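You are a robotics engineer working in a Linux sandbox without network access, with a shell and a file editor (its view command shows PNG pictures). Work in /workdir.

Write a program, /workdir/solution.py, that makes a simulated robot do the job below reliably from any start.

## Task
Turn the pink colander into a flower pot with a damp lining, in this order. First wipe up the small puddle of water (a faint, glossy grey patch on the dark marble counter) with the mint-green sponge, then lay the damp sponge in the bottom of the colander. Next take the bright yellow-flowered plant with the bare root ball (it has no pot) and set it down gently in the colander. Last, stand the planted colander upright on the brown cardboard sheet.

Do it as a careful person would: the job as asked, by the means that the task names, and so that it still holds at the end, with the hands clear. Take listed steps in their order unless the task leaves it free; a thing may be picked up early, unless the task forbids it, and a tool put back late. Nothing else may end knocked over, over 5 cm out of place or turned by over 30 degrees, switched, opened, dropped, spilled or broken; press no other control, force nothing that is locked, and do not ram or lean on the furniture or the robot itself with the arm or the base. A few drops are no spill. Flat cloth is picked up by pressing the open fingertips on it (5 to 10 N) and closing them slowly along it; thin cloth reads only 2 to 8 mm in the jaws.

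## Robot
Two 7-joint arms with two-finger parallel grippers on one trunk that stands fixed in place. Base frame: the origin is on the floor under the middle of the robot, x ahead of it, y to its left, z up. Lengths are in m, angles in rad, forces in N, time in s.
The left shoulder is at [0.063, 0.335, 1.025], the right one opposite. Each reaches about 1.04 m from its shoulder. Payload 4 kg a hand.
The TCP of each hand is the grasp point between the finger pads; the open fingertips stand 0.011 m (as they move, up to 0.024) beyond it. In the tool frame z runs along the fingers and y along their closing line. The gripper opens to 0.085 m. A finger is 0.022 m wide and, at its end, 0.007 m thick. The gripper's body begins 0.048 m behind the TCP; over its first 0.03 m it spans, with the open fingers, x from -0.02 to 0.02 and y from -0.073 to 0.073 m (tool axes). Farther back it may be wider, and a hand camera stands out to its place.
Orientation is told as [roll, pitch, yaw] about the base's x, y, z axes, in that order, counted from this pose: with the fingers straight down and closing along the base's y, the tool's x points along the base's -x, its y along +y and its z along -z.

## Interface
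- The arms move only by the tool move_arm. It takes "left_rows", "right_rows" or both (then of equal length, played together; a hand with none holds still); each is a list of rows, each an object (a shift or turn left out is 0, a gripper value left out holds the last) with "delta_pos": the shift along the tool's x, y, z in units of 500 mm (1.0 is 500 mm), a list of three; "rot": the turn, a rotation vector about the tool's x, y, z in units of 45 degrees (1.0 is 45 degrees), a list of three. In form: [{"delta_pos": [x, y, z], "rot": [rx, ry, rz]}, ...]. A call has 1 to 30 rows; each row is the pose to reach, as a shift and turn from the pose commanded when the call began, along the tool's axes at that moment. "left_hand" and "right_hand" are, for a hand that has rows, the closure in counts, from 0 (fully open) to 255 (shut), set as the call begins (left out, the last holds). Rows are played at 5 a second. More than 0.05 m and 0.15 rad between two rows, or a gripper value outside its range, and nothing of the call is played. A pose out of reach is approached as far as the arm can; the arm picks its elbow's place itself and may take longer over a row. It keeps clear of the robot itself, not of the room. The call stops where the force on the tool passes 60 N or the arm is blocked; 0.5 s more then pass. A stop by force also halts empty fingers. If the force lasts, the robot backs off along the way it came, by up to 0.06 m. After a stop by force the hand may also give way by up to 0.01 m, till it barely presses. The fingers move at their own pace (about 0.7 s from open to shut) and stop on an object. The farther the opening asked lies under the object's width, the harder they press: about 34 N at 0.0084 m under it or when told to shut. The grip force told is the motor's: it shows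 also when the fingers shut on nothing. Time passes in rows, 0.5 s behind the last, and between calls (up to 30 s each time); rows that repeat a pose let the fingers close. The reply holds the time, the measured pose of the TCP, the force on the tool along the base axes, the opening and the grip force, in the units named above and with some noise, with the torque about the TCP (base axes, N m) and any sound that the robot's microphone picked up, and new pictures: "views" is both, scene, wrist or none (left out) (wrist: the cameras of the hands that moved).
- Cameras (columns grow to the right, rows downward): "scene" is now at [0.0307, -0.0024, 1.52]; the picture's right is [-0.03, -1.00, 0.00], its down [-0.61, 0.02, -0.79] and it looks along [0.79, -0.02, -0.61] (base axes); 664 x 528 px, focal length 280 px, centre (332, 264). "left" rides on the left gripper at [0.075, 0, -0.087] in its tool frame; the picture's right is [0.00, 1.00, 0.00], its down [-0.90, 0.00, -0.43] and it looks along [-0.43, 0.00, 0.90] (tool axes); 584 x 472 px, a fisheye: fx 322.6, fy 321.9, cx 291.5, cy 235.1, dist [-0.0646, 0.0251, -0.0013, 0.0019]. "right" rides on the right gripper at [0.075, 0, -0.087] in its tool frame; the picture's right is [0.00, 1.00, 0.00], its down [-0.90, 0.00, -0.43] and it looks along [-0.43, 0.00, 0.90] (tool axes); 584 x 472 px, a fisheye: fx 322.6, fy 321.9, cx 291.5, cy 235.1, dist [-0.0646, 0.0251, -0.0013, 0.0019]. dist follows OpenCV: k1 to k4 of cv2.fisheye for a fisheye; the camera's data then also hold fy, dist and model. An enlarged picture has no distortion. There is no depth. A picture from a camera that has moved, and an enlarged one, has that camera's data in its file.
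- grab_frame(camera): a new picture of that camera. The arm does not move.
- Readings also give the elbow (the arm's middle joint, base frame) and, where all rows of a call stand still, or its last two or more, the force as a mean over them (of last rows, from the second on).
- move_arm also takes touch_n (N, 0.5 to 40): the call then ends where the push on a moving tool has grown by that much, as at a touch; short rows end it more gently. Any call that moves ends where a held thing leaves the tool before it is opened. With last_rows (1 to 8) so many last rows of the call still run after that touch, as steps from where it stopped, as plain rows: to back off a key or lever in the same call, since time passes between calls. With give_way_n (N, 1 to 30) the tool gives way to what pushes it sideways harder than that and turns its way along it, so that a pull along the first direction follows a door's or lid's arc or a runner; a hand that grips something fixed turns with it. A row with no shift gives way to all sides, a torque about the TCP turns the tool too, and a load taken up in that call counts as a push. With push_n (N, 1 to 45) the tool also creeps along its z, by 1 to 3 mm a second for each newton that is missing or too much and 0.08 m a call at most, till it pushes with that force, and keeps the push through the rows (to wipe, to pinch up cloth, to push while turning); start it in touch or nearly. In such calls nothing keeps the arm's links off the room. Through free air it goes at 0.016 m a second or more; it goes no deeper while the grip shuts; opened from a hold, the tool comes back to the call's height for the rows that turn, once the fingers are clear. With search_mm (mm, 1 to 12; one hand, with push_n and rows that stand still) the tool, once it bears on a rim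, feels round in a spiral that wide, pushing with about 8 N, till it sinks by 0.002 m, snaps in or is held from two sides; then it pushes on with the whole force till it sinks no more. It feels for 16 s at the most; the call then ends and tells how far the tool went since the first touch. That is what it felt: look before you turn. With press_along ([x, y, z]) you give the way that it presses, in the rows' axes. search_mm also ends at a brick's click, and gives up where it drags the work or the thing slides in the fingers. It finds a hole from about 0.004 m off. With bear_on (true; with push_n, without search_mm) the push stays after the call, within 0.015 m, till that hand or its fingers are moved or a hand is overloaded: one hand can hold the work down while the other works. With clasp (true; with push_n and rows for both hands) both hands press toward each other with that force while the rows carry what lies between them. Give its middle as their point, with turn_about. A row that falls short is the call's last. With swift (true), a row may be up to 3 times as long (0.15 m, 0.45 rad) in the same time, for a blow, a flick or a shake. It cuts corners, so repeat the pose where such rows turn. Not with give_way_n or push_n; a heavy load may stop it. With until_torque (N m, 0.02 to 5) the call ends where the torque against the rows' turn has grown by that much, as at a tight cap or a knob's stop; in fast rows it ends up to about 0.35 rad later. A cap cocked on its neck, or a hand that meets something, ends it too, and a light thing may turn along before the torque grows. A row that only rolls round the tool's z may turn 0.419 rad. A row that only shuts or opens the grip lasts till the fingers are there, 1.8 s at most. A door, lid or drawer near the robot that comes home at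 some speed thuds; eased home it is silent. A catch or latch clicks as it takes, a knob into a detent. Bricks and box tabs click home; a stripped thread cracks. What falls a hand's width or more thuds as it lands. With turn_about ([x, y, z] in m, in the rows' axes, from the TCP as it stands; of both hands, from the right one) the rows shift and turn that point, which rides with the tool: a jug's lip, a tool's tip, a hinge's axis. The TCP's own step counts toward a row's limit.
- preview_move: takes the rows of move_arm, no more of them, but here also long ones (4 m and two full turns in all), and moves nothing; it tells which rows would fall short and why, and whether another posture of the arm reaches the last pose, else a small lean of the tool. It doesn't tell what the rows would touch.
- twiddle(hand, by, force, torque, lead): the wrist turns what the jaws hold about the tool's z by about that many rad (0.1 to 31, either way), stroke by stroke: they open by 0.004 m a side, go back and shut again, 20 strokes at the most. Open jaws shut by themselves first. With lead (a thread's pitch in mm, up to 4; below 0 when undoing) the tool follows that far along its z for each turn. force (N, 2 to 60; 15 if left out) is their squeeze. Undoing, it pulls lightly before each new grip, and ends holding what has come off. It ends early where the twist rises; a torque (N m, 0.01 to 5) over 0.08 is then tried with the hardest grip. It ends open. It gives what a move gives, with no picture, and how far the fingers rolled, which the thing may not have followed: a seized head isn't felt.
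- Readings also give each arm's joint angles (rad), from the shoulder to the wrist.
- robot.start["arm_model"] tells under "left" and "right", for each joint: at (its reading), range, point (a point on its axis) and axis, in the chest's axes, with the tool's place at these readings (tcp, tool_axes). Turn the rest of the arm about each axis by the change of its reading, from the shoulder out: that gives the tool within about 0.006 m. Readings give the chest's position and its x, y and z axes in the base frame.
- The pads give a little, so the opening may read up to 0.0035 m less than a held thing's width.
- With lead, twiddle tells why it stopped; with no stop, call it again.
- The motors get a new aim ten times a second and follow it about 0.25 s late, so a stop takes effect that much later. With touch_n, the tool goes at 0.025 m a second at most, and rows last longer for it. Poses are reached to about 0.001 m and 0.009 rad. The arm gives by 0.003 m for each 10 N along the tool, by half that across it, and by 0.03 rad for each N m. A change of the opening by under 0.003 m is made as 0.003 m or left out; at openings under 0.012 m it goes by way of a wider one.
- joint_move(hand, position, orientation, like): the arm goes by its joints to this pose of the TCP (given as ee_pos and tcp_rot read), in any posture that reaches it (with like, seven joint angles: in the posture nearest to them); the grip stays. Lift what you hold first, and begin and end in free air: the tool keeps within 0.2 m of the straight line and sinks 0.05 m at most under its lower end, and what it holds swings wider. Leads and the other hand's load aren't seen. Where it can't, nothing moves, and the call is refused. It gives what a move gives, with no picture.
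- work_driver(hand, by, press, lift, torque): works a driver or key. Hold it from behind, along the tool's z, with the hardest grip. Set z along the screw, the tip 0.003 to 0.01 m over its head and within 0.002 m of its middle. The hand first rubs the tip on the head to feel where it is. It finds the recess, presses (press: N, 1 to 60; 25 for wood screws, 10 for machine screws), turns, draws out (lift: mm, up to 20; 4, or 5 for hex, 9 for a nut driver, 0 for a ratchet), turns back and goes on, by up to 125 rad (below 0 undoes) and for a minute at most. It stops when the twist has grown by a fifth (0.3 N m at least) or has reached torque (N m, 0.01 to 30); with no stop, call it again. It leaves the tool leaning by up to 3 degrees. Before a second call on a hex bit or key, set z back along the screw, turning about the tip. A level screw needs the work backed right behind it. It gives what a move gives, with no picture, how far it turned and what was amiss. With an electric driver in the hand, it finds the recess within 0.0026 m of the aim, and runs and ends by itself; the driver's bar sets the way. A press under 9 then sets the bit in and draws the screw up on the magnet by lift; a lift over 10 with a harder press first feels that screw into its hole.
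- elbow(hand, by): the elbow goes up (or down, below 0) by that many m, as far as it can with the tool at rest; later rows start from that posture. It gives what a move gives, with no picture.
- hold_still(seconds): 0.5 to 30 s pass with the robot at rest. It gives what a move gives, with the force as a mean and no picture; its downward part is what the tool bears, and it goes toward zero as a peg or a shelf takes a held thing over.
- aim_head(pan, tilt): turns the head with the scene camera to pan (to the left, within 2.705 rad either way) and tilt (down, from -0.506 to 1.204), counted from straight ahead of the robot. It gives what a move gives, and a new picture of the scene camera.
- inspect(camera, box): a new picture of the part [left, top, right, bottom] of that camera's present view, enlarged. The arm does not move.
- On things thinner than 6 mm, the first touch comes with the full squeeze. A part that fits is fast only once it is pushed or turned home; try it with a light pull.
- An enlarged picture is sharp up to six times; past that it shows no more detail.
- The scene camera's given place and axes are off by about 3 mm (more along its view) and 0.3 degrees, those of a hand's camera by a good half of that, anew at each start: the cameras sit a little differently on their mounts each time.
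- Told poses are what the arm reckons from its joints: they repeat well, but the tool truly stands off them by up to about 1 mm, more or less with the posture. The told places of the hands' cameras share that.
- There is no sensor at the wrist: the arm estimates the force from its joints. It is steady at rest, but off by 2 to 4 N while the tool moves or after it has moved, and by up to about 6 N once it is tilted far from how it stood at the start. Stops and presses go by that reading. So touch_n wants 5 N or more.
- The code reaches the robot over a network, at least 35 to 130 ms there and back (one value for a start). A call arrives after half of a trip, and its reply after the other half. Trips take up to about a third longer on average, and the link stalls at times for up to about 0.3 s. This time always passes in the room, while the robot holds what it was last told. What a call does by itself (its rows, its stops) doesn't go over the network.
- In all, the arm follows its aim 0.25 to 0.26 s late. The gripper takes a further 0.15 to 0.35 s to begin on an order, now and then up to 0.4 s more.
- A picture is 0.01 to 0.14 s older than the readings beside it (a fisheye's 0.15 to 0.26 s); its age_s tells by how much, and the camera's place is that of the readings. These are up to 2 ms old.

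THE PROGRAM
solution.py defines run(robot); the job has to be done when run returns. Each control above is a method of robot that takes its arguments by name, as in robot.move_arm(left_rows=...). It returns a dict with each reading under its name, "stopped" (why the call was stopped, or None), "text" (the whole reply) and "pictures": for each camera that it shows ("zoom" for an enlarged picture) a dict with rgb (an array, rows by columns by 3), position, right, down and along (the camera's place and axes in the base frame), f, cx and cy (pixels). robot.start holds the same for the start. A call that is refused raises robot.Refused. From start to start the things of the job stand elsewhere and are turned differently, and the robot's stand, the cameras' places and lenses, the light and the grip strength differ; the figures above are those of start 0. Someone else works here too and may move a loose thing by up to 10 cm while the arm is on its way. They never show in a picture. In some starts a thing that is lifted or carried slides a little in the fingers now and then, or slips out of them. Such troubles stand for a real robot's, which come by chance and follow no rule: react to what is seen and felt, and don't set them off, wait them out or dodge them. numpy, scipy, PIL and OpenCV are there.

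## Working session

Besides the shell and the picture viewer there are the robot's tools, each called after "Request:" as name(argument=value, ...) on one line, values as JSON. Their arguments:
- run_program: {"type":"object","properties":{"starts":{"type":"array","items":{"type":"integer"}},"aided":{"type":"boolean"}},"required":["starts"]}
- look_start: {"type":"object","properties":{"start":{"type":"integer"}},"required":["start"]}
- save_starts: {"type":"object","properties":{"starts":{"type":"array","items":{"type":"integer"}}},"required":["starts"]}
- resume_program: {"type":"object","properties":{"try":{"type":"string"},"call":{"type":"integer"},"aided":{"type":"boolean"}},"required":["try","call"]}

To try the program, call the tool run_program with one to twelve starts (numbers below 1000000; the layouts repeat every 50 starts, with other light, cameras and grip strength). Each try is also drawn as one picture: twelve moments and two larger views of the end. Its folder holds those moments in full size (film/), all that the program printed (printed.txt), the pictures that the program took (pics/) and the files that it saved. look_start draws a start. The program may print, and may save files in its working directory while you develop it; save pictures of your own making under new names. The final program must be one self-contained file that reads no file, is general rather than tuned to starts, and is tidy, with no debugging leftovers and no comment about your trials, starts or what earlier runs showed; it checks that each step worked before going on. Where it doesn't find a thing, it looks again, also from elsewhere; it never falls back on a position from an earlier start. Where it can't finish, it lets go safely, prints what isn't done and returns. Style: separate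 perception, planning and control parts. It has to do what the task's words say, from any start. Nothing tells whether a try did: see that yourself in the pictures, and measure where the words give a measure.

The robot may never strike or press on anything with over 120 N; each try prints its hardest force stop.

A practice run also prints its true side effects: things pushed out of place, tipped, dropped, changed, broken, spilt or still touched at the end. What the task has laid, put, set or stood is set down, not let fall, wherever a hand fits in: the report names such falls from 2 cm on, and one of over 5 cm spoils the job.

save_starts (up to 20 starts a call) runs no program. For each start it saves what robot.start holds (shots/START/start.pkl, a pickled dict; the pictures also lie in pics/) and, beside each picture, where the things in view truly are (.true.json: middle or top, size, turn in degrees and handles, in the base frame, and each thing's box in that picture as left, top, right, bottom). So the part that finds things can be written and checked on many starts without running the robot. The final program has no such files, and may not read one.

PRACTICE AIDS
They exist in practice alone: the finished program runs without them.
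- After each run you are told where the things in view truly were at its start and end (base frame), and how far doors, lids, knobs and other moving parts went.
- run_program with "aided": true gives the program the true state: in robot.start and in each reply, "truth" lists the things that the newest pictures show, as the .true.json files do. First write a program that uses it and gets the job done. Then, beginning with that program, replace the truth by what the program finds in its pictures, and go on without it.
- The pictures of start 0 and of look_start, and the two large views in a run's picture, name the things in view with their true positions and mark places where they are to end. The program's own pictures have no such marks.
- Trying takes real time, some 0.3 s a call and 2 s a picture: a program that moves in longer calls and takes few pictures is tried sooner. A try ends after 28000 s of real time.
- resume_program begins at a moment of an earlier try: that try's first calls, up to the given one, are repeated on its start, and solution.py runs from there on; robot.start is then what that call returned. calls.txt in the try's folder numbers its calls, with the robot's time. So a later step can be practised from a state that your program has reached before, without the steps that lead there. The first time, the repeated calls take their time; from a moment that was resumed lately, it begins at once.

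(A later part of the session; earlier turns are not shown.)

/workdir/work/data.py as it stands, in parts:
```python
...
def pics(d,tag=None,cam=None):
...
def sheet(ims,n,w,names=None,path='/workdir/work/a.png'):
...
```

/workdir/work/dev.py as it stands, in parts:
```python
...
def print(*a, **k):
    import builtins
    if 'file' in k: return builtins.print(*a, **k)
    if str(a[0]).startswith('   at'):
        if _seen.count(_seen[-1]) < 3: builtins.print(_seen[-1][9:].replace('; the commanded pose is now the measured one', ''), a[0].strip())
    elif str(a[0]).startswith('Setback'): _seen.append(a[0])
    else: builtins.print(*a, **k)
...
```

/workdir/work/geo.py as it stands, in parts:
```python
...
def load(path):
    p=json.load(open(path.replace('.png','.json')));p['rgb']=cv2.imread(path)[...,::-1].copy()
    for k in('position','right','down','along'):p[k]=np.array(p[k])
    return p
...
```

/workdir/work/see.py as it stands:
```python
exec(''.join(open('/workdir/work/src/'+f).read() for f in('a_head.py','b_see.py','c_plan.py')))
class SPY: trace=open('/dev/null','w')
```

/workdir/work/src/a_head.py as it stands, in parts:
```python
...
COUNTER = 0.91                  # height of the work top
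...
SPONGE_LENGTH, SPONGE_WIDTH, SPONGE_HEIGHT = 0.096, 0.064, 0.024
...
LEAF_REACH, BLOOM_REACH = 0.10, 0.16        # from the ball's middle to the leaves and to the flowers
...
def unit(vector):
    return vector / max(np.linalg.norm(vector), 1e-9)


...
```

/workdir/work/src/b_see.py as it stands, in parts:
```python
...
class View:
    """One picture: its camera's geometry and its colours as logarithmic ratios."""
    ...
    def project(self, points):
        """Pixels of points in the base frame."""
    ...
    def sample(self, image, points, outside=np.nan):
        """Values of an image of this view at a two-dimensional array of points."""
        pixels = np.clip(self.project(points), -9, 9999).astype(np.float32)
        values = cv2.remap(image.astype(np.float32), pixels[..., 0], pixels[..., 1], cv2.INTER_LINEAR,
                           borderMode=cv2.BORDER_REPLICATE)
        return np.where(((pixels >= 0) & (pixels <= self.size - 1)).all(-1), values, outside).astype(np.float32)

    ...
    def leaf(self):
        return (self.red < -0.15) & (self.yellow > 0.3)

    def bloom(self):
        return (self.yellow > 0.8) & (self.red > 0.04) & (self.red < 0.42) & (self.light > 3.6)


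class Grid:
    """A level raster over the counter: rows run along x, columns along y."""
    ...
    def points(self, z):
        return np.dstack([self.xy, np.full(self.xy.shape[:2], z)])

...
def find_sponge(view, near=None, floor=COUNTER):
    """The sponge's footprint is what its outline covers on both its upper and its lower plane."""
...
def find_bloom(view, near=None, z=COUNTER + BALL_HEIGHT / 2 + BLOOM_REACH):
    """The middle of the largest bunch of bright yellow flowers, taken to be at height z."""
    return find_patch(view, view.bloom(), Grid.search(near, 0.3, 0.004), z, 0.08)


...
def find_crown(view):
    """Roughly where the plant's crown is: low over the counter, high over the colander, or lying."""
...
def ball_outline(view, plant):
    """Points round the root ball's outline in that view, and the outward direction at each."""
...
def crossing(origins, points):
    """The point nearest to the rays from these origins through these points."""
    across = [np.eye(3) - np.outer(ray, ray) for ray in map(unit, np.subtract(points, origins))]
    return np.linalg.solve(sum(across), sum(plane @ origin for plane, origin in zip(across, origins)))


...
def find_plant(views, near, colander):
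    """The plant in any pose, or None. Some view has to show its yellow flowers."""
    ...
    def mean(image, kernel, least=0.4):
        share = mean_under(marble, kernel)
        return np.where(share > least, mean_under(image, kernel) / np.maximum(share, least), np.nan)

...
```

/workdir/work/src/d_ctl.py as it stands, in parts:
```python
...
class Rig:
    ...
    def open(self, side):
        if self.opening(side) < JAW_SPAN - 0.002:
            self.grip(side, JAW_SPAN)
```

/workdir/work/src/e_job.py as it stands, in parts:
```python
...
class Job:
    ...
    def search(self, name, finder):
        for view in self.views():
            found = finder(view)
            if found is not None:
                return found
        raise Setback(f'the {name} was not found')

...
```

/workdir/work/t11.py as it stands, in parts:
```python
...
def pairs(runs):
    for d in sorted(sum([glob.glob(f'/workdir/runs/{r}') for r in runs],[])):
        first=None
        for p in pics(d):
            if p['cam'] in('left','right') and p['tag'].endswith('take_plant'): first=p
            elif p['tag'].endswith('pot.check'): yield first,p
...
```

```bash
cd /workdir/work; cat > /tmp/t.py <<'E'
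import sys; sys.path.insert(0,'/workdir/work')
from data import *
from see import *
for f in ('403_scene','406_right'):
    v=View(load(f'/workdir/runs/051_start5/pics/{f}.png'))
    for h in (0.03,0.041,0.05,0.06):
        floor=COUNTER+h
        grid = Grid.search(np.array([.558,-.185,0]), 0.2, 0.001)
        mint=v.mint()
        footprint = np.minimum(*(v.sample(mint, grid.points(z), 0) for z in (floor + 0.003, floor + SPONGE_HEIGHT - 0.002))) > 0.5
        outlines, _ = cv2.findContours(footprint.astype(np.uint8), cv2.RETR_EXTERNAL, cv2.CHAIN_APPROX_NONE)
        o=max(outlines,key=cv2.contourArea); r=cv2.minAreaRect(o)
        print(f,h,np.array(r[0][::-1])*.001+grid.corner,r[1],r[2], find_sponge(v,np.array([.558,-.185,0]),floor))
E
python /tmp/t.py; python - <<'E'
import json
L=json.load(open('/workdir/runs/051_start5/piclog.json'))
print([e for e in L if e['n']==367][0]['truth']['mint sponge'])
E
```

```text
403_scene 0.03 [ 0.5745 -0.226 ] (77.0, 70.0) 90.0 Spot(place=array([ 0.57450001, -0.22599999,  0.94      ]), yaw=0.0)
403_scene 0.041 [ 0.5635 -0.2215] (75.0, 69.0) 90.0 Spot(place=array([ 0.56350001, -0.22149999,  0.951     ]), yaw=0.0)
403_scene 0.05 [ 0.555 -0.218] (74.0, 68.0) 90.0 Spot(place=array([ 0.55500001, -0.218     ,  0.96      ]), yaw=0.0)
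403_scene 0.06 [ 0.545 -0.214] (72.0, 66.0) 90.0 None
406_right 0.03 [ 0.52587384 -0.2201579 ] (72.16502380371094, 115.55132293701172) 8.365885734558105 Spot(place=array([ 0.52587385, -0.22015789,  0.94      ]), yaw=2.995580499072157)
406_right 0.041 [ 0.53035689 -0.21985904] (69.04808044433594, 111.33935546875) 7.696051120758057 Spot(place=array([ 0.5303569 , -0.21985904,  0.951     ]), yaw=3.0072711506987253)
406_right 0.05 [ 0.53428999 -0.21997002] (66.60945892333984, 106.91455841064453) 8.130102157592773 Spot(place=array([ 0.53429, -0.21997,  0.96   ]), yaw=2.999695608840894)
406_right 0.06 [ 0.53869511 -0.22033344] (63.88057327270508, 102.01101684570312) 8.32564926147461 Spot(place=array([ 0.53869512, -0.22033342,  0.97      ]), yaw=2.9962825830251263)
{'name': 'mint sponge', 'centre': [0.54, -0.22, 0.971], 'corners': [[0.49, -0.245, 0.986], [0.583, -0.259, 0.969], [0.59, -0.194, 0.959], [0.498, -0.181, 0.975]], 'top_z': 1.002}
```

```bash
cd /workdir/work; cat > /tmp/t.py <<'E'
import sys; sys.path.insert(0,'/workdir/work')
from data import *
from see import *
TOLD=np.diag([-1.,1,-1])
ims=[];names=[]
for d in sorted(glob.glob('/workdir/runs/051_*'))+sorted(glob.glob('/workdir/runs/050_*')):
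    for p in pics(d):
        if p['cam'] in('left','right') and (p['tag']=='pot' or 'put_plant_down' in p['tag'] or 'check_plant' in p['tag'] or 'leave_plant' in p['tag']):
            s=p['cam']
            if s+'_ee_pos' not in p['state']: 
                A=np.array([p['right'],p['down'],p['along']])
            v=View(p)
            # tool pose from the camera
            y=v.axes[0]; x=-0.90*v.axes[1]-0.43*v.axes[2]; x=unit(x); z=np.cross(x,y)
            ax=np.column_stack([x,y,z]); pt=v.origin-ax@np.array([.075,0,-.087])
            spots=np.stack(np.meshgrid(np.linspace(-0.015,0.01,6),np.linspace(-.025,.025,7),[0.0]),-1)[:,:,0]
            P=pt+spots@ax.T
            crown=v.sample(v.leaf()|v.bloom(),P,0).mean()
            dark=np.median(v.sample(v.shade,P,0)); red=np.median(v.sample(v.red,P,0)); ye=np.median(v.sample(v.yellow,P,0))
            t=p['truth'].get('yellow kalanchoe')
            dz=np.array(t['centre'])-pt
            odd=abs(np.linalg.norm(dz)-0.069)>0.008
            if p['tag']=='pot' or (odd and 'leave' not in p['tag']) or crown>.1:
                print(p['run'],os.path.basename(p['file']),p['tag'][-22:],'crown %.2f dark %.2f red %.2f ye %.2f'%(crown,dark,red,ye),dz.round(3),t['tilt'])
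                im=p['rgb'].copy()
                for q in v.project(P).reshape(-1,2): cv2.circle(im,tuple(int(a) for a in q),2,(255,0,0),-1)
                ims.append(cv2.resize(im,(320,258)));names.append(p['run'][2:]+' '+os.path.basename(p['file'])[:3])
sheet(ims[:30],6,320,names[:30])
E
python /tmp/t.py
```

```text
051_start0 090_right.png pot crown 0.00 dark 3.54 red 0.20 ye 0.18 [0.049 0.034 0.004] 74
051_start0 097_right.png retreat.put_plant_down crown 0.00 dark 3.33 red 0.20 ye 0.19 [0.039 0.016 0.043] 33
051_start0 135_right.png pot crown 0.00 dark 3.76 red 0.20 ye 0.18 [ 0.048  0.034 -0.01 ] 92
051_start0 218_right.png pot.pot.leave_plant crown 0.38 dark 4.20 red -0.36 ye 0.17 [0.041 0.024 0.026] 5
051_start1 094_right.png pot crown 0.00 dark 3.51 red 0.17 ye 0.12 [0.031 0.038 0.036] 30
051_start1 100_right.png retreat.put_plant_down crown 0.00 dark 3.26 red 0.19 ye 0.13 [0.019 0.019 0.055] 3
051_start1 141_right.png pot crown 0.00 dark 3.32 red 0.21 ye 0.16 [0.039 0.048 0.005] 63
051_start1 184_left.png e_plant.put_plant_down crown 0.00 dark 3.28 red 0.22 ye 0.19 [0.047 0.039 0.056] 40
051_start2 094_right.png pot crown 0.00 dark 3.58 red 0.13 ye 0.13 [0.018 0.042 0.035] 38
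051_start2 100_right.png retreat.put_plant_down crown 0.00 dark 3.32 red 0.11 ye 0.13 [-0.003  0.017  0.053] 2
051_start2 142_right.png pot crown 0.00 dark 3.23 red 0.10 ye 0.11 [0.    0.032 0.047] 24
051_start2 148_right.png retreat.put_plant_down crown 0.00 dark 3.36 red 0.11 ye 0.11 [-0.01   0.012  0.054] 5
051_start4 094_right.png pot crown 0.40 dark 2.96 red 0.12 ye 0.20 [0.02  0.034 0.044] 23
051_start4 100_right.png retreat.put_plant_down crown 0.29 dark 3.06 red 0.15 ye 0.18 [0.006 0.012 0.057] 7
051_start4 145_right.png pot crown 0.00 dark 3.61 red 0.21 ye 0.16 [0.034 0.045 0.019] 49
051_start4 150_right.png retreat.put_plant_down crown 0.00 dark 3.24 red 0.21 ye 0.17 [0.02  0.026 0.05 ] 12
051_start4 187_right.png pot.pot.check_plant crown 0.48 dark 2.64 red 0.04 ye 0.39 [-0.002 -0.001  0.07 ] 18
051_start4 189_right.png pot.pot.check_plant crown 0.48 dark 2.74 red 0.08 ye 0.22 [-0.003 -0.001  0.071] 18
051_start4 194_right.png pot.pot.check_plant crown 0.48 dark 2.65 red 0.12 ye 0.25 [0.018 0.029 0.062] 12
051_start4 200_right.png pot.pot.leave_plant crown 0.26 dark 4.05 red -0.34 ye 0.15 [0.032 0.05  0.028] 3
051_start5 093_right.png pot crown 0.00 dark 3.26 red 0.24 ye 0.18 [0.013 0.012 0.051] 24
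051_start5 099_right.png retreat.put_plant_down crown 0.00 dark 3.19 red 0.23 ye 0.17 [-0.006 -0.009  0.052] 6
051_start5 140_right.png pot crown 0.84 dark 4.48 red 0.23 ye 1.35 [ 0.013  0.007 -0.093] 28
051_start5 384_right.png e_plant.put_plant_down crown 0.91 dark 2.17 red -0.36 ye 0.66 [-0.03  -0.001  0.059] 21
051_start6 093_right.png pot crown 0.00 dark 3.32 red 0.17 ye 0.16 [0.014 0.016 0.051] 29
051_start6 099_right.png retreat.put_plant_down crown 0.00 dark 3.40 red 0.14 ye 0.14 [-0.005 -0.005  0.053] 2
051_start6 141_right.png pot crown 0.00 dark 3.55 red 0.16 ye 0.14 [0.013 0.013 0.051] 27
051_start6 146_right.png retreat.put_plant_down crown 0.00 dark 3.39 red 0.14 ye 0.14 [-0.006 -0.007  0.052] 3
051_start8 094_right.png pot crown 0.00 dark 3.73 red 0.18 ye 0.14 [0.016 0.019 0.049] 31
051_start8 100_right.png retreat.put_plant_down crown 0.00 dark 3.26 red 0.19 ye 0.18 [-0.014 -0.004  0.053] 9
051_start8 141_right.png pot crown 0.00 dark 3.74 red 0.19 ye 0.15 [0.016 0.026 0.046] 36
051_start8 147_right.png retreat.put_plant_down crown 0.00 dark 3.41 red 0.18 ye 0.17 [-0.009  0.001  0.055] 3
051_start8 195_right.png pot.pot.leave_plant crown 0.48 dark 2.12 red -0.12 ye 1.10 [0.006 0.03  0.027] 2
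051_start9 093_right.png pot crown 0.00 dark 4.49 red 0.10 ye 0.05 [ 0.118  0.206 -0.207] 81
051_start9 167_right.png pot crown 0.00 dark 3.54 red 0.20 ye 0.12 [0.034 0.02  0.039] 30
051_start9 172_right.png retreat.put_plant_down crown 0.00 dark 3.29 red 0.20 ye 0.16 [ 0.012 -0.011  0.053] 10
050_start10 089_right.png pot.check_plant crown 0.76 dark 2.48 red -0.70 ye 1.21 [-0.02  -0.025  0.062] 18
050_start10 091_right.png pot.check_plant crown 0.76 dark 2.74 red -0.67 ye 1.33 [-0.01  -0.03   0.062] 18
050_start10 096_right.png pot.check_plant crown 0.76 dark 2.53 red -0.69 ye 1.32 [0.008 0.    0.07 ] 13
050_start10 104_right.png pot crown 0.00 dark 4.94 red 0.17 ye -0.08 [ 0.062  0.071 -0.023] 3
050_start11 149_right.png retreat.put_plant_down crown 0.05 dark 2.81 red 0.16 ye 0.14 [-0.018  0.002  0.052] 7
050_start11 229_right.png e_plant.put_plant_down crown 0.09 dark 3.19 red 0.14 ye 0.13 [-0.015 -0.004  0.052] 5
050_start11 310_right.png pot crown 0.00 dark 5.02 red 0.16 ye -0.09 [ 0.051  0.095 -0.024] 2
050_start12 091_right.png pot.check_plant crown 0.00 dark 3.20 red 0.17 ye 0.10 [0.013 0.    0.053] 4
050_start12 095_right.png retreat.put_plant_down crown 0.00 dark 3.33 red 0.17 ye 0.11 [ 0.012 -0.003  0.054] 4
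050_start12 175_right.png pot.check_plant crown 0.01 dark 3.04 red 0.17 ye 0.12 [ 0.013 -0.003  0.052] 1
050_start12 179_right.png retreat.put_plant_down crown 0.00 dark 3.21 red 0.17 ye 0.11 [ 0.01  -0.006  0.053] 1
050_start12 217_right.png pot.check_plant crown 0.00 dark 3.13 red 0.17 ye 0.11 [0.013 0.001 0.053] 5
050_start12 220_right.png retreat.put_plant_down crown 0.00 dark 3.37 red 0.18 ye 0.10 [ 0.012 -0.003  0.054] 5
050_start12 255_right.png pot.check_plant crown 0.14 dark 2.92 red 0.16 ye 0.16 [-0.    -0.017  0.068] 18
050_start12 257_right.png pot.check_plant crown 0.25 dark 2.98 red 0.18 ye 0.17 [ 0.008 -0.013  0.068] 15
050_start12 262_right.png pot.check_plant crown 0.25 dark 2.98 red 0.16 ye 0.13 [0.022 0.017 0.064] 13
050_start12 269_right.png pot crown 0.00 dark 5.01 red 0.15 ye -0.10 [ 0.064  0.093 -0.024] 3
050_start14 090_right.png pot.check_plant crown 0.55 dark 2.95 red -0.58 ye 1.05 [ 0.001 -0.03   0.057] 21
050_start14 092_right.png retreat.put_plant_down crown 0.55 dark 2.75 red -0.63 ye 1.16 [ 0.    -0.031  0.057] 21
050_start14 130_right.png pot.check_plant crown 0.58 dark 3.08 red -0.50 ye 0.84 [ 0.001 -0.033  0.061] 18
050_start14 133_right.png retreat.put_plant_down crown 0.50 dark 3.04 red -0.24 ye 0.58 [ 0.002 -0.032  0.063] 20
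050_start14 169_right.png pot.check_plant crown 0.77 dark 2.88 red -0.62 ye 1.36 [ 0.005 -0.032  0.061] 18
050_start14 172_right.png pot.check_plant crown 0.79 dark 2.87 red -0.64 ye 1.37 [-0.011 -0.031  0.063] 20
050_start14 176_right.png pot.check_plant crown 0.79 dark 2.82 red -0.62 ye 1.36 [ 0.01  -0.001  0.071] 10
050_start14 184_right.png pot crown 0.00 dark 4.89 red 0.18 ye -0.05 [ 0.074  0.07  -0.024] 10
050_start14 275_right.png e_plant.put_plant_down crown 0.26 dark 3.00 red 0.22 ye 0.23 [ 0.004 -0.016  0.067] 18
050_start14 341_right.png pot.check_plant crown 0.14 dark 3.09 red 0.21 ye 0.19 [ 0.002 -0.018  0.067] 18
050_start14 343_right.png pot.check_plant crown 0.83 dark 2.58 red -0.65 ye 1.37 [ 0.007 -0.018  0.054] 16
050_start14 346_right.png retreat.put_plant_down crown 0.83 dark 2.55 red -0.60 ye 1.24 [ 0.002 -0.02   0.053] 19
050_start14 381_right.png pot.check_plant crown 0.12 dark 2.95 red 0.22 ye 0.19 [ 0.009 -0.014  0.057] 10
050_start14 383_right.png retreat.put_plant_down crown 0.12 dark 2.96 red 0.21 ye 0.20 [ 0.009 -0.014  0.056] 10
050_start14 415_right.png pot.check_plant crown 0.10 dark 3.05 red 0.21 ye 0.20 [ 0.002 -0.019  0.068] 18
050_start14 429_right.png pot crown 0.00 dark 5.01 red 0.20 ye -0.06 [ 0.082  0.076 -0.024] 6
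050_start17 088_right.png pot.check_plant crown 0.24 dark 2.63 red 0.21 ye 0.26 [-0.022 -0.019  0.063] 18
050_start17 090_right.png pot.check_plant crown 0.24 dark 2.84 red 0.18 ye 0.26 [-0.007 -0.029  0.062] 18
050_start17 095_right.png pot.check_plant crown 0.24 dark 2.86 red 0.20 ye 0.24 [ 0.013 -0.     0.067] 12
050_start17 104_right.png pot crown 0.00 dark 4.95 red 0.17 ye -0.05 [ 0.065  0.07  -0.024] 6
050_start20 104_right.png pot crown 0.00 dark 4.98 red 0.13 ye -0.10 [ 0.083  0.075 -0.024] 7
050_start21 089_right.png pot.check_plant crown 0.15 dark 2.76 red 0.16 ye 0.24 [-0.024 -0.021  0.063] 18
050_start21 092_right.png pot.check_plant crown 0.15 dark 2.85 red 0.18 ye 0.23 [-0.026 -0.018  0.062] 18
050_start21 097_right.png pot.check_plant crown 0.14 dark 3.09 red 0.16 ye 0.18 [-0.004  0.012  0.069] 13
050_start21 105_right.png pot crown 0.00 dark 4.85 red 0.15 ye -0.06 [ 0.038  0.091 -0.023] 10
050_start25 106_right.png pot crown 0.00 dark 4.98 red 0.15 ye -0.07 [ 0.005  0.11  -0.023] 4
050_start26 100_right.png retreat.put_plant_down crown 0.00 dark 3.34 red 0.15 ye 0.12 [-0.023 -0.007  0.076] 17
050_start26 138_right.png pot.check_plant crown 0.00 dark 3.34 red 0.13 ye 0.11 [-0.011  0.009  0.054] 6
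050_start26 142_right.png retreat.put_plant_down crown 0.00 dark 3.32 red 0.15 ye 0.13 [-0.011  0.011  0.054] 6
050_start26 231_right.png pot crown 0.00 dark 5.13 red 0.13 ye -0.06 [ 0.052  0.165 -0.063] 59
050_start26 405_right.png pot.check_plant crown 0.12 dark 3.28 red 0.14 ye 0.13 [-0.002  0.029  0.063] 13
050_start26 412_right.png pot crown 0.00 dark 5.06 red 0.16 ye -0.07 [ 0.036  0.107 -0.024] 2
050_start29 091_right.png pot.check_plant crown 0.28 dark 3.27 red 0.11 ye 0.14 [ 0.003 -0.016  0.069] 18
050_start29 094_right.png pot.check_plant crown 0.43 dark 3.12 red 0.10 ye 0.10 [ 0.01  -0.014  0.069] 18
050_start29 099_right.png pot.check_plant crown 0.43 dark 3.40 red 0.10 ye 0.08 [0.019 0.021 0.066] 13
050_start29 107_right.png pot crown 0.00 dark 4.94 red 0.14 ye -0.10 [ 0.046  0.105 -0.024] 4
050_start3 105_right.png pot crown 0.00 dark 4.66 red 0.21 ye -0.04 [ 0.071  0.086 -0.024] 6
050_start7 105_right.png pot crown 0.00 dark 5.11 red 0.13 ye -0.10 [ 0.041  0.103 -0.026] 0
```

View /workdir/work/a.png

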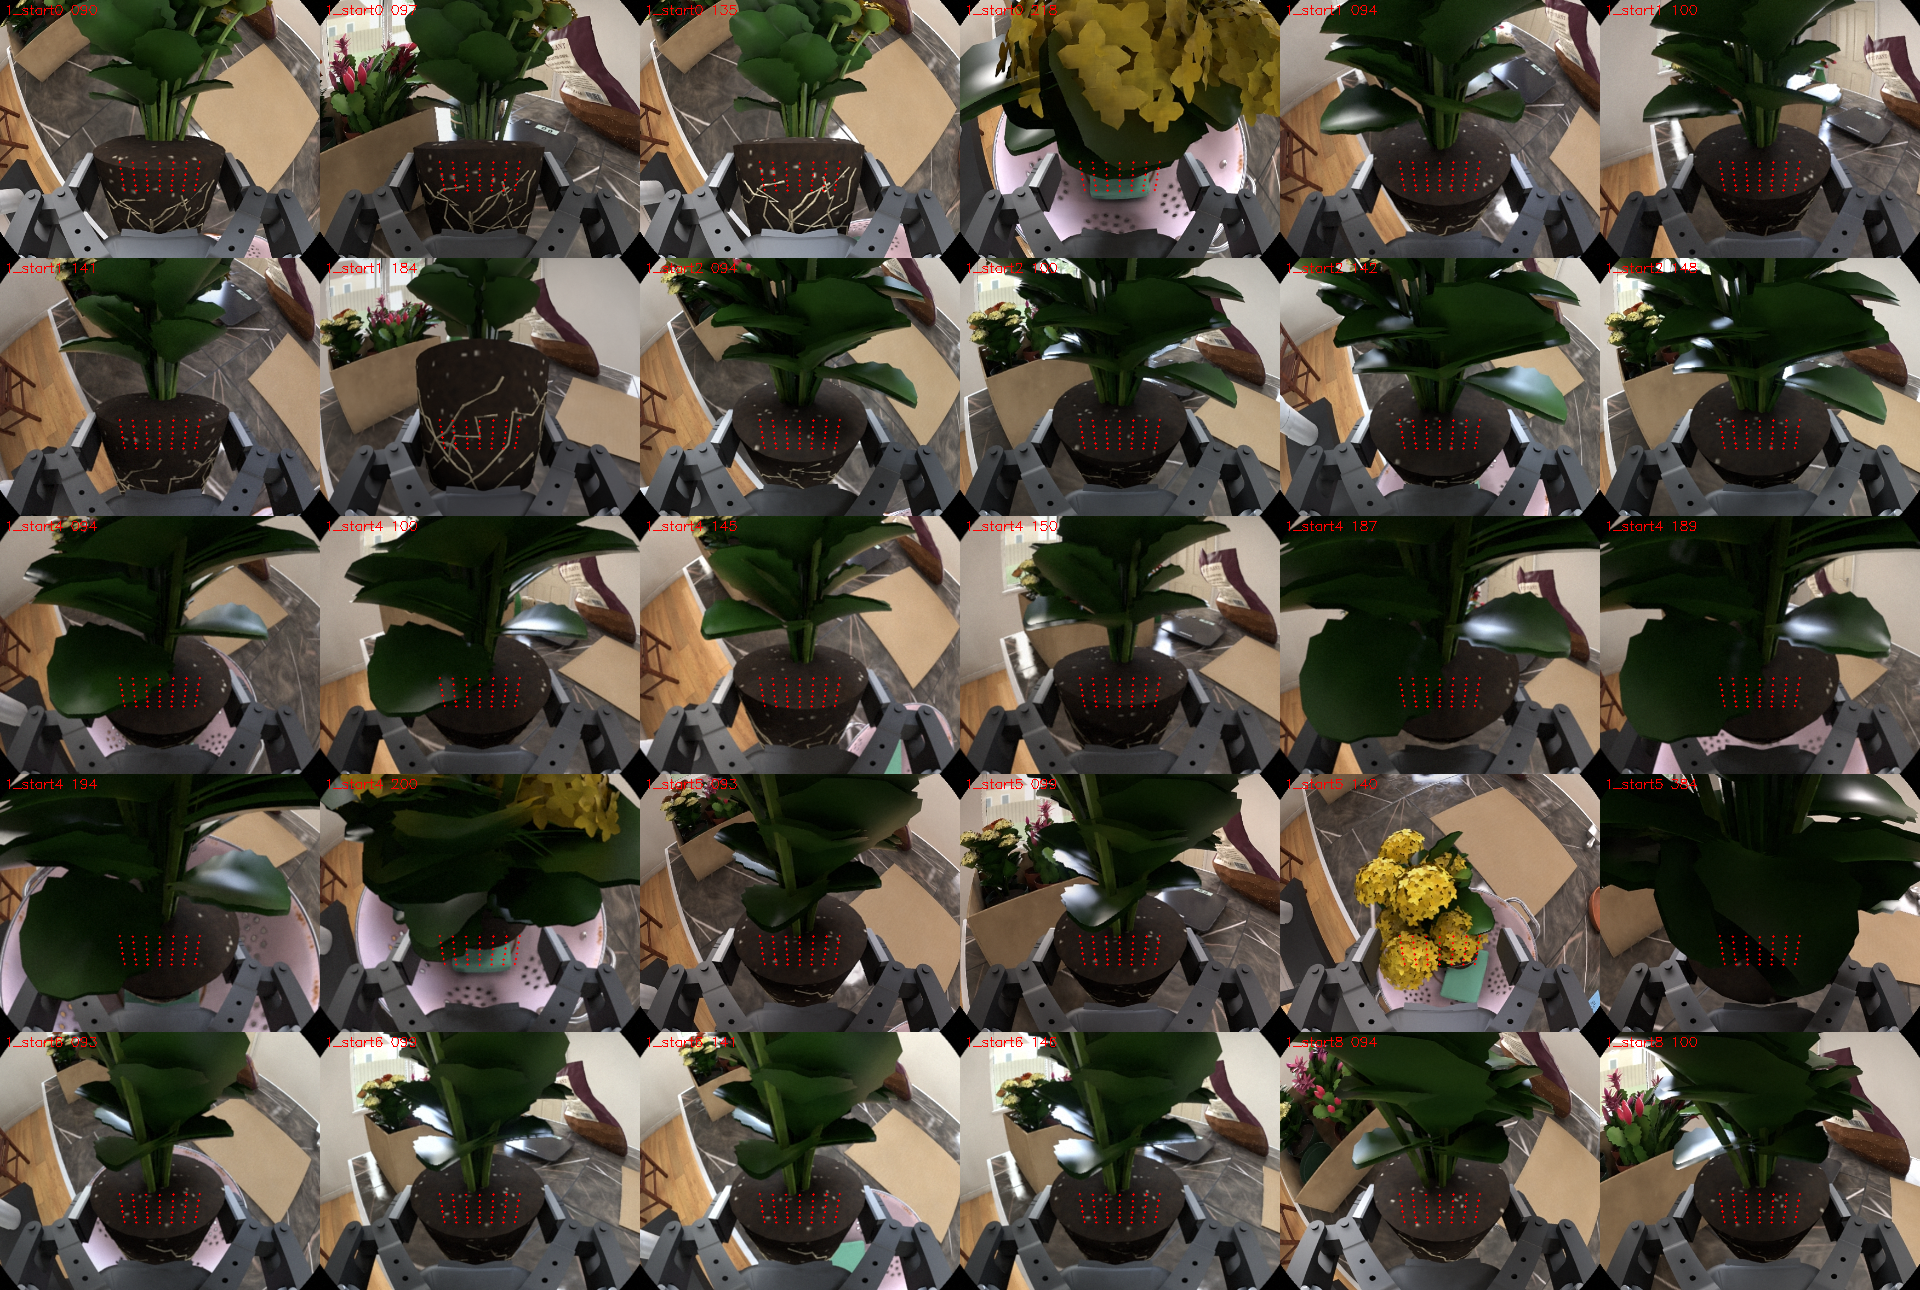

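```bash
cd /workdir/work; cat t17.py t20.py; cat > /tmp/t.py <<'E'
import sys; sys.path.insert(0,'/workdir/work')
from data import *
from see import *
held=[];other=[]
for d in sorted(glob.glob('/workdir/runs/051_*'))+sorted(glob.glob('/workdir/runs/050_*')):
    for p in pics(d):
        if p['cam'] in('left','right') and (p['tag']=='pot' or 'put_plant_down' in p['tag'] or 'check_plant' in p['tag'] or 'leave_plant' in p['tag']):
            v=View(p)
            y=v.axes[0]; x=-0.90*v.axes[1]-0.43*v.axes[2]; x=unit(x); z=np.cross(x,y)
            ax=np.column_stack([x,y,z]); pt=v.origin-ax@np.array([.075,0,-.087])
            t=p['truth'].get('yellow kalanchoe')
            dz=(np.array(t['centre'])-pt)@ax
            (held if dz[0]>0.04 and dz[2]<0.05 else other).append((round(v.bloom().mean(),3),p['run'],os.path.basename(p['file'])[:3],p['tag'][-12:],dz.round(3).tolist()))
print(len(held)); print(*sorted(held)[-8:],sep='\n'); print(); print(*sorted(other),sep='\n')
E
python /tmp/t.py
```

```text
# collect inspect_plant pairs
import sys,pickle
from data import *
out=[];seen=set()
for d in sorted(glob.glob('/workdir/runs/0[345]*')):
    try: P=[p for p in pics(d) if p['tag'].endswith('inspect_plant')]
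    except Exception as e: print(d,e); continue
    for a,b in zip(P,P[1:]):
        if a['cam']!='zoom' or b['cam'] not in('left','right'): continue
        t=b['truth'].get('yellow kalanchoe')
        if not t: continue
        k=(os.path.basename(d),tuple(np.round(t['centre'],2)))
        if k in seen: continue
        seen.add(k); out.append((a['file'],b['file'],t,b['truth']['colander']))
print(len(out), sum(o[2]['tilt']>30 for o in out))
for o in out:
    if o[2]['tilt']>13: print(o[0][14:],o[2])
pickle.dump(out,open('pairs.pkl','wb'))
import sys,pickle,time,io
from data import *
import see
from see import *
from geo import load
from multiprocessing import Pool
O=pickle.load(open('pairs.pkl','rb'))
S=[o for o in O if o[2]['centre'][2]<1.2 and o[2]['centre'][1]>-.6]
if len(sys.argv)>1: S=[o for o in S if o[2]['tilt']>13]
def f(o):
    a,b,t,c=o
    P=[load(a),load(b)]; V=[View(p) for p in P]
    col=np.array(c['centre']); col[2]=COUNTER if col[0]<.7 else COUNTER+.003
    near=find_crown(V[0]); see.SPY.trace=io.StringIO(); t0=time.time()
    pl=find_plant(V,near,col) if near is not None else None
    s=see.SPY.trace.getvalue().replace('slide plant','').replace('\n',' |')
    if pl is None: return f"{a[14:30]} {t['centre']} t{t['tilt']} NONE {near} {s}",None
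    e=pl.ball+0.0775*pl.axis-t['centre']
    return f"{a[14:30]} {t['centre']} t{t['tilt']} est {np.degrees(pl.tilt):.0f} err {np.round(e*1e3)} {s[:6] if t['tilt']<13 else s} {time.time()-t0:.1f}s",pl
R=Pool(4).map(f,S)
ims=[]
for o,(s,pl) in zip(S,R):
    print(s)
    if o[2]['tilt']>13:
      for fn in o[:2]:
        p=load(fn);v=View(p)
        im=np.clip(p['rgb']*1.3,0,255).astype(np.uint8).copy()
        if pl:
          cv2.polylines(im,[v.project(ball_outline(v,pl)[0]).astype(np.int32)],True,(255,0,255),1)
          cv2.circle(im,tuple(v.project(pl.ball+BLOOM_REACH*pl.axis).astype(int).tolist()),5,(0,255,255),-1)
        ims+=[im]
sheet(ims,6,320)
143
(np.float64(0.001), '051_start0', '090', 'pot', [0.048, 0.015, 0.032])
(np.float64(0.001), '051_start0', '097', 't_plant_down', [0.044, 0.015, 0.038])
(np.float64(0.007), '051_start6', '197', '.leave_plant', [0.05, 0.014, 0.018])
(np.float64(0.043), '051_start2', '196', '.leave_plant', [0.048, -0.021, 0.02])
(np.float64(0.053), '051_start4', '200', '.leave_plant', [0.058, -0.002, 0.03])
(np.float64(0.216), '051_start9', '222', '.leave_plant', [0.047, 0.023, 0.017])
(np.float64(0.257), '051_start0', '218', '.leave_plant', [0.048, 0.019, 0.018])
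(np.float64(0.266), '051_start1', '305', '.leave_plant', [0.048, 0.017, 0.018])

(np.float64(0.0), '051_start1', '147', 't_plant_down', [0.039, 0.003, 0.048])
(np.float64(0.0), '051_start1', '184', 't_plant_down', [0.058, -0.0, 0.06])
(np.float64(0.001), '050_start26', '231', 'pot', [0.056, -0.027, 0.174])
(np.float64(0.002), '051_start9', '093', 'pot', [0.055, -0.048, 0.307])
(np.float64(0.003), '051_start0', '135', 'pot', [0.039, 0.015, 0.043])
(np.float64(0.034), '050_start26', '412', 'pot', [0.05, -0.014, 0.103])
(np.float64(0.035), '050_start11', '310', 'pot', [0.047, -0.014, 0.099])
(np.float64(0.035), '050_start7', '105', 'pot', [0.048, -0.014, 0.103])
(np.float64(0.039), '050_start25', '106', 'pot', [0.049, -0.016, 0.1])
(np.float64(0.045), '050_start21', '105', 'pot', [0.041, -0.02, 0.09])
(np.float64(0.064), '050_start29', '107', 'pot', [0.051, 0.019, 0.104])
(np.float64(0.071), '050_start12', '269', 'pot', [0.05, 0.017, 0.102])
(np.float64(0.071), '050_start3', '105', 'pot', [0.048, 0.021, 0.101])
(np.float64(0.073), '050_start14', '184', 'pot', [0.042, 0.022, 0.093])
(np.float64(0.074), '050_start20', '104', 'pot', [0.048, 0.025, 0.101])
(np.float64(0.078), '050_start14', '429', 'pot', [0.049, 0.023, 0.101])
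(np.float64(0.1), '050_start10', '104', 'pot', [0.04, 0.014, 0.088])
(np.float64(0.124), '051_start5', '140', 'pot', [-0.046, 0.006, 0.081])
(np.float64(0.128), '050_start17', '104', 'pot', [0.039, 0.014, 0.09])
(np.float64(0.164), '051_start8', '195', '.leave_plant', [0.04, -0.009, 0.006])
```

```bash
cd /workdir/work; python t17.py | tail -3 | cut -c1-400; cat > /tmp/t.py <<'E'
import pickle,numpy as np
O=pickle.load(open('/workdir/work/pairs.pkl','rb'))
print(len(O))
for a,b,t,c in O:
    if np.hypot(*(np.array(t['centre'][:2])-c['centre'][:2]))<0.14 and t['tilt']>10:
        print(a[14:30],t,np.round(np.array(t['centre'])-c['centre'],3))
E
python /tmp/t.py | cut -c1-420
```

```text
051_start5/pics/337_zoom.png {'name': 'yellow kalanchoe', 'centre': [0.868, 0.035, 1.055], 'size': [0.104, 0.141, 0.225], 'yaw': 107.0, 'tilt': 42, 'foot_top_z': [0.918, 1.191]}
051_start5/pics/362_zoom.png {'name': 'yellow kalanchoe', 'centre': [0.545, -0.116, 1.051], 'size': [0.104, 0.141, 0.225], 'yaw': 106.0, 'tilt': 42, 'foot_top_z': [0.915, 1.188]}
051_start9/pics/103_zoom.png {'name': 'yellow kalanchoe', 'centre': [0.629, 0.395, 0.957], 'size': [0.104, 0.141, 0.225], 'yaw': -60.0, 'tilt': 81, 'foot_top_z': [0.878, 1.036]}
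212
044_start0/pics/ {'name': 'yellow kalanchoe', 'centre': [0.437, -0.088, 1.329], 'size': [0.104, 0.141, 0.225], 'yaw': -78.0, 'tilt': 22, 'foot_top_z': [1.2, 1.457]} [-0.102  0.06   0.353]
046_start28/pics {'name': 'yellow kalanchoe', 'centre': [0.546, -0.022, 1.085], 'size': [0.104, 0.141, 0.225], 'yaw': 168.0, 'tilt': 11, 'foot_top_z': [0.958, 1.213]} [0.012 0.007 0.109]
050_start11/pics {'name': 'yellow kalanchoe', 'centre': [0.456, 0.167, 1.062], 'size': [0.104, 0.141, 0.225], 'yaw': 49.0, 'tilt': 54, 'foot_top_z': [0.947, 1.176]} [0.037 0.101 0.086]
050_start14/pics {'name': 'yellow kalanchoe', 'centre': [0.912, 0.098, 1.058], 'size': [0.104, 0.141, 0.225], 'yaw': -162.0, 'tilt': 42, 'foot_top_z': [0.919, 1.196]} [ 0.07  -0.05   0.078]
050_start14/pics {'name': 'yellow kalanchoe', 'centre': [0.546, -0.138, 1.054], 'size': [0.104, 0.141, 0.225], 'yaw': -171.0, 'tilt': 42, 'foot_top_z': [0.915, 1.193]} [ 0.061 -0.061  0.078]
050_start26/pics {'name': 'yellow kalanchoe', 'centre': [0.457, -0.022, 1.044], 'size': [0.104, 0.141, 0.225], 'yaw': 32.0, 'tilt': 59, 'foot_top_z': [0.924, 1.165]} [0.002 0.065 0.068]
051_start5/pics/ {'name': 'yellow kalanchoe', 'centre': [0.502, -0.131, 1.043], 'size': [0.104, 0.141, 0.225], 'yaw': 108.0, 'tilt': 43, 'foot_top_z': [0.906, 1.18]} [-0.062  0.053  0.067]
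051_start5/pics/ {'name': 'yellow kalanchoe', 'centre': [0.478, -0.13, 1.048], 'size': [0.104, 0.141, 0.225], 'yaw': 124.0, 'tilt': 39, 'foot_top_z': [0.925, 1.172]} [-0.072  0.042  0.072]
051_start5/pics/ {'name': 'yellow kalanchoe', 'centre': [0.463, -0.137, 1.052], 'size': [0.104, 0.141, 0.225], 'yaw': 165.0, 'tilt': 42, 'foot_top_z': [0.914, 1.19]} [-0.064  0.028  0.076]
051_start5/pics/ {'name': 'yellow kalanchoe', 'centre': [0.868, 0.035, 1.055], 'size': [0.104, 0.141, 0.225], 'yaw': 107.0, 'tilt': 42, 'foot_top_z': [0.918, 1.191]} [-0.014  0.069  0.075]
051_start5/pics/ {'name': 'yellow kalanchoe', 'centre': [0.545, -0.116, 1.051], 'size': [0.104, 0.141, 0.225], 'yaw': 106.0, 'tilt': 42, 'foot_top_z': [0.915, 1.188]} [-0.013  0.069  0.075]
```

```bash
cd /workdir/work; cat > t33.py <<'E'
import sys,pickle,time,io
from data import *
import see
from see import *
from geo import load
O=pickle.load(open('pairs.pkl','rb'))
S=[o for o in O if o[2]['centre'][2]<1.2 and np.hypot(*(np.array(o[2]['centre'][:2])-o[3]['centre'][:2]))<0.14 and o[2]['tilt']>10]
ims=[]
for a,b,t,c in S:
    P=[load(a),load(b)]; V=[View(p) for p in P]
    col=np.array(c['centre']); col[2]=COUNTER if col[0]<.7 else COUNTER+.003
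    near=find_crown(V[0]); see.SPY.trace=io.StringIO()
    pl=find_plant(V,near,col) if near is not None else None
    s=see.SPY.trace.getvalue().replace('slide plant','').replace('\n',' |')
    sg=[find_bloom(v,near,near[2]) for v in V]
    bl=crossing([v.origin for v in V],sg) if all(x is not None for x in sg) else None
    e=None if pl is None else np.round(1e3*(pl.ball+0.0775*pl.axis-t['centre']))
    print(a[14:25],t['centre'],t['tilt'],'est',pl and round(np.degrees(pl.tilt)),e,'bloom-centre',None if bl is None else ((bl-t['centre']).round(3), round(np.degrees(np.arccos(unit(bl-t['centre'])[2]))), np.linalg.norm(bl-t['centre']).round(3)),s)
    for p,v in zip(P,V):
        im=np.clip(p['rgb']*1.3,0,255).astype(np.uint8).copy()
        if pl:
          cv2.polylines(im,[v.project(ball_outline(v,pl)[0]).astype(np.int32)],True,(255,0,255),1)
          cv2.circle(im,tuple(v.project(pl.ball+BLOOM_REACH*pl.axis).astype(int).tolist()),5,(0,255,255),-1)
        ims+=[im]
sheet(ims,6,320)
E
python t33.py
```

```text
046_start28 [0.546, -0.022, 1.085] 11 est 8 [-0. 11.  0.] bloom-centre (array([-0.001,  0.017,  0.094]), 10, np.float64(0.095))  1.65 [ 0.54  -0.02   0.074  0.125] |
050_start11 [0.456, 0.167, 1.062] 54 est 59 [13.  3. -6.] bloom-centre (array([0.037, 0.083, 0.035]), 69, np.float64(0.097))  1.56 [0.436 0.112 0.504 0.893] |
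050_start14 [0.912, 0.098, 1.058] 42 est 44 [-10.  12.  18.] bloom-centre (array([ 0.058, -0.03 ,  0.074]), 41, np.float64(0.098))  1.25 [ 0.851  0.129  0.724 -0.266] |
050_start14 [0.546, -0.138, 1.054] 42 est 42 [-3.  2. 21.] bloom-centre (array([ 0.033, -0.034,  0.081]), 30, np.float64(0.094))  1.39 [ 0.505 -0.101  0.542 -0.488] |
050_start26 [0.457, -0.022, 1.044] 59 est 58 [12. -7. 12.] bloom-centre (array([0.034, 0.077, 0.041]), 64, np.float64(0.093))  1.67 [ 0.443 -0.089  0.408  0.93 ] |
051_start5/ [0.502, -0.131, 1.043] 43 est 58 [12.  9. 13.] bloom-centre (array([-0.039,  0.037,  0.058]), 42, np.float64(0.079))  0.97 [ 0.575 -0.146 -0.95   0.373] |
051_start5/ [0.478, -0.13, 1.048] 39 est 59 [14. 21.  8.] bloom-centre (array([-0.03 ,  0.042,  0.06 ]), 41, np.float64(0.079))  0.96 [ 0.557 -0.121 -1.004  0.194] |
051_start5/ [0.463, -0.137, 1.052] 42 est None None bloom-centre (array([-0.033,  0.042,  0.06 ]), 42, np.float64(0.08))  0.84 [ 0.452 -0.084 -0.02  -0.06 ] | 0.86 [ 0.454 -0.085  0.068 -0.107] |
051_start5/ [0.868, 0.035, 1.055] 42 est 43 [ 6. 23. 22.] bloom-centre (array([0.013, 0.058, 0.066]), 42, np.float64(0.089))  0.99 [0.857 0.008 0.236 0.703] |
051_start5/ [0.545, -0.116, 1.051] 42 est 45 [ 2. 10. 21.] bloom-centre (array([0.006, 0.057, 0.068]), 40, np.float64(0.089))  1.29 [ 0.52  -0.154  0.381  0.68 ] |
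```

View /workdir/work/a.png

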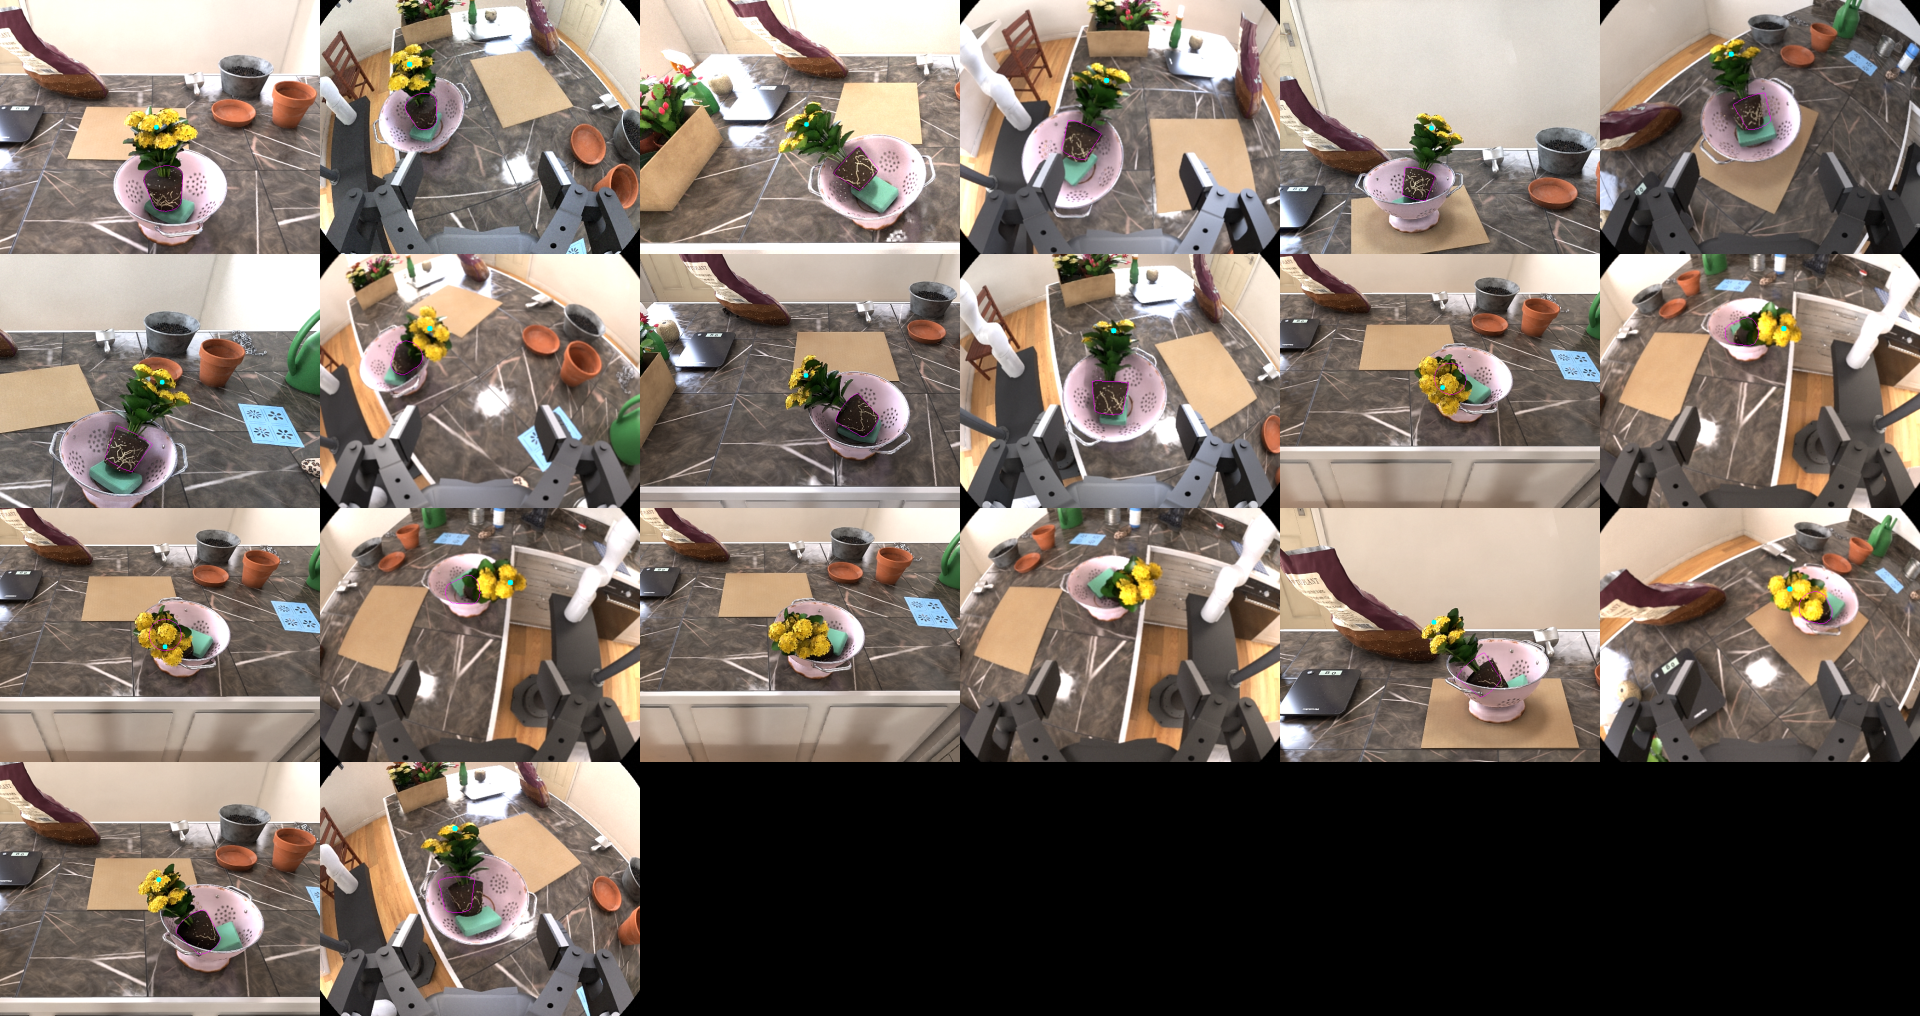

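```bash
cd /workdir/work; cat ed.py; grep -h "slide plant" ../runs/05[01]_*/trace.txt | awk '{print $3}' | sort -n | awk '{printf "%s ", $1}'; cp -r src src_051
```

```text
def sub(f,a,b):
    s=open('/workdir/work/src/'+f).read(); assert s.count(a)==1,(f,a,s.count(a)); open('/workdir/work/src/'+f,'w').write(s.replace(a,b))
def between(f,a,b,new):
    s=open('/workdir/work/src/'+f).read(); assert s.count(a)==1,(f,a,s.count(a)); i=s.index(a); j=s.index(b,i+1) if b else len(s); open('/workdir/work/src/'+f,'w').write(s[:i]+new+s[j:])
0.47 0.72 0.81 0.82 0.83 0.83 0.84 0.84 0.84 0.85 0.85 0.85 0.85 0.86 0.87 0.87 0.87 0.91 0.91 0.92 0.94 0.95 0.95 0.95 0.97 0.98 1.0 1.09 1.12 1.14 1.14 1.15 1.16 1.16 1.16 1.16 1.16 1.16 1.19 1.19 1.21 1.22 1.24 1.25 1.29 1.29 1.29 1.29 1.3 1.3 1.31 1.31 1.31 1.32 1.32 1.32 1.33 1.33 1.33 1.34 1.34 1.34 1.34 1.34 1.35 1.35 1.35 1.36 1.36 1.36 1.36 1.36 1.36 1.36 1.36 1.36 1.37 1.37 1.37 1.37 1.37 1.38 1.38 1.38 1.38 1.38 1.38 1.38 1.38 1.38 1.38 1.39 1.39 1.39 1.39 1.39 1.4 1.4 1.4 1.4 1.41 1.41 1.41 1.41 1.42 1.42 1.42 1.42 1.42 1.42 1.42 1.42 1.42 1.43 1.43 1.43 1.43 1.43 1.43 1.43 1.43 1.44 1.44 1.44 1.44 1.44 1.44 1.45 1.45 1.46 1.46 1.46 1.47 1.47 1.47 1.48 1.48 1.5 1.5 1.51 1.51 1.52 1.52 1.54 1.54 1.55 1.55 1.62 1.67 
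```

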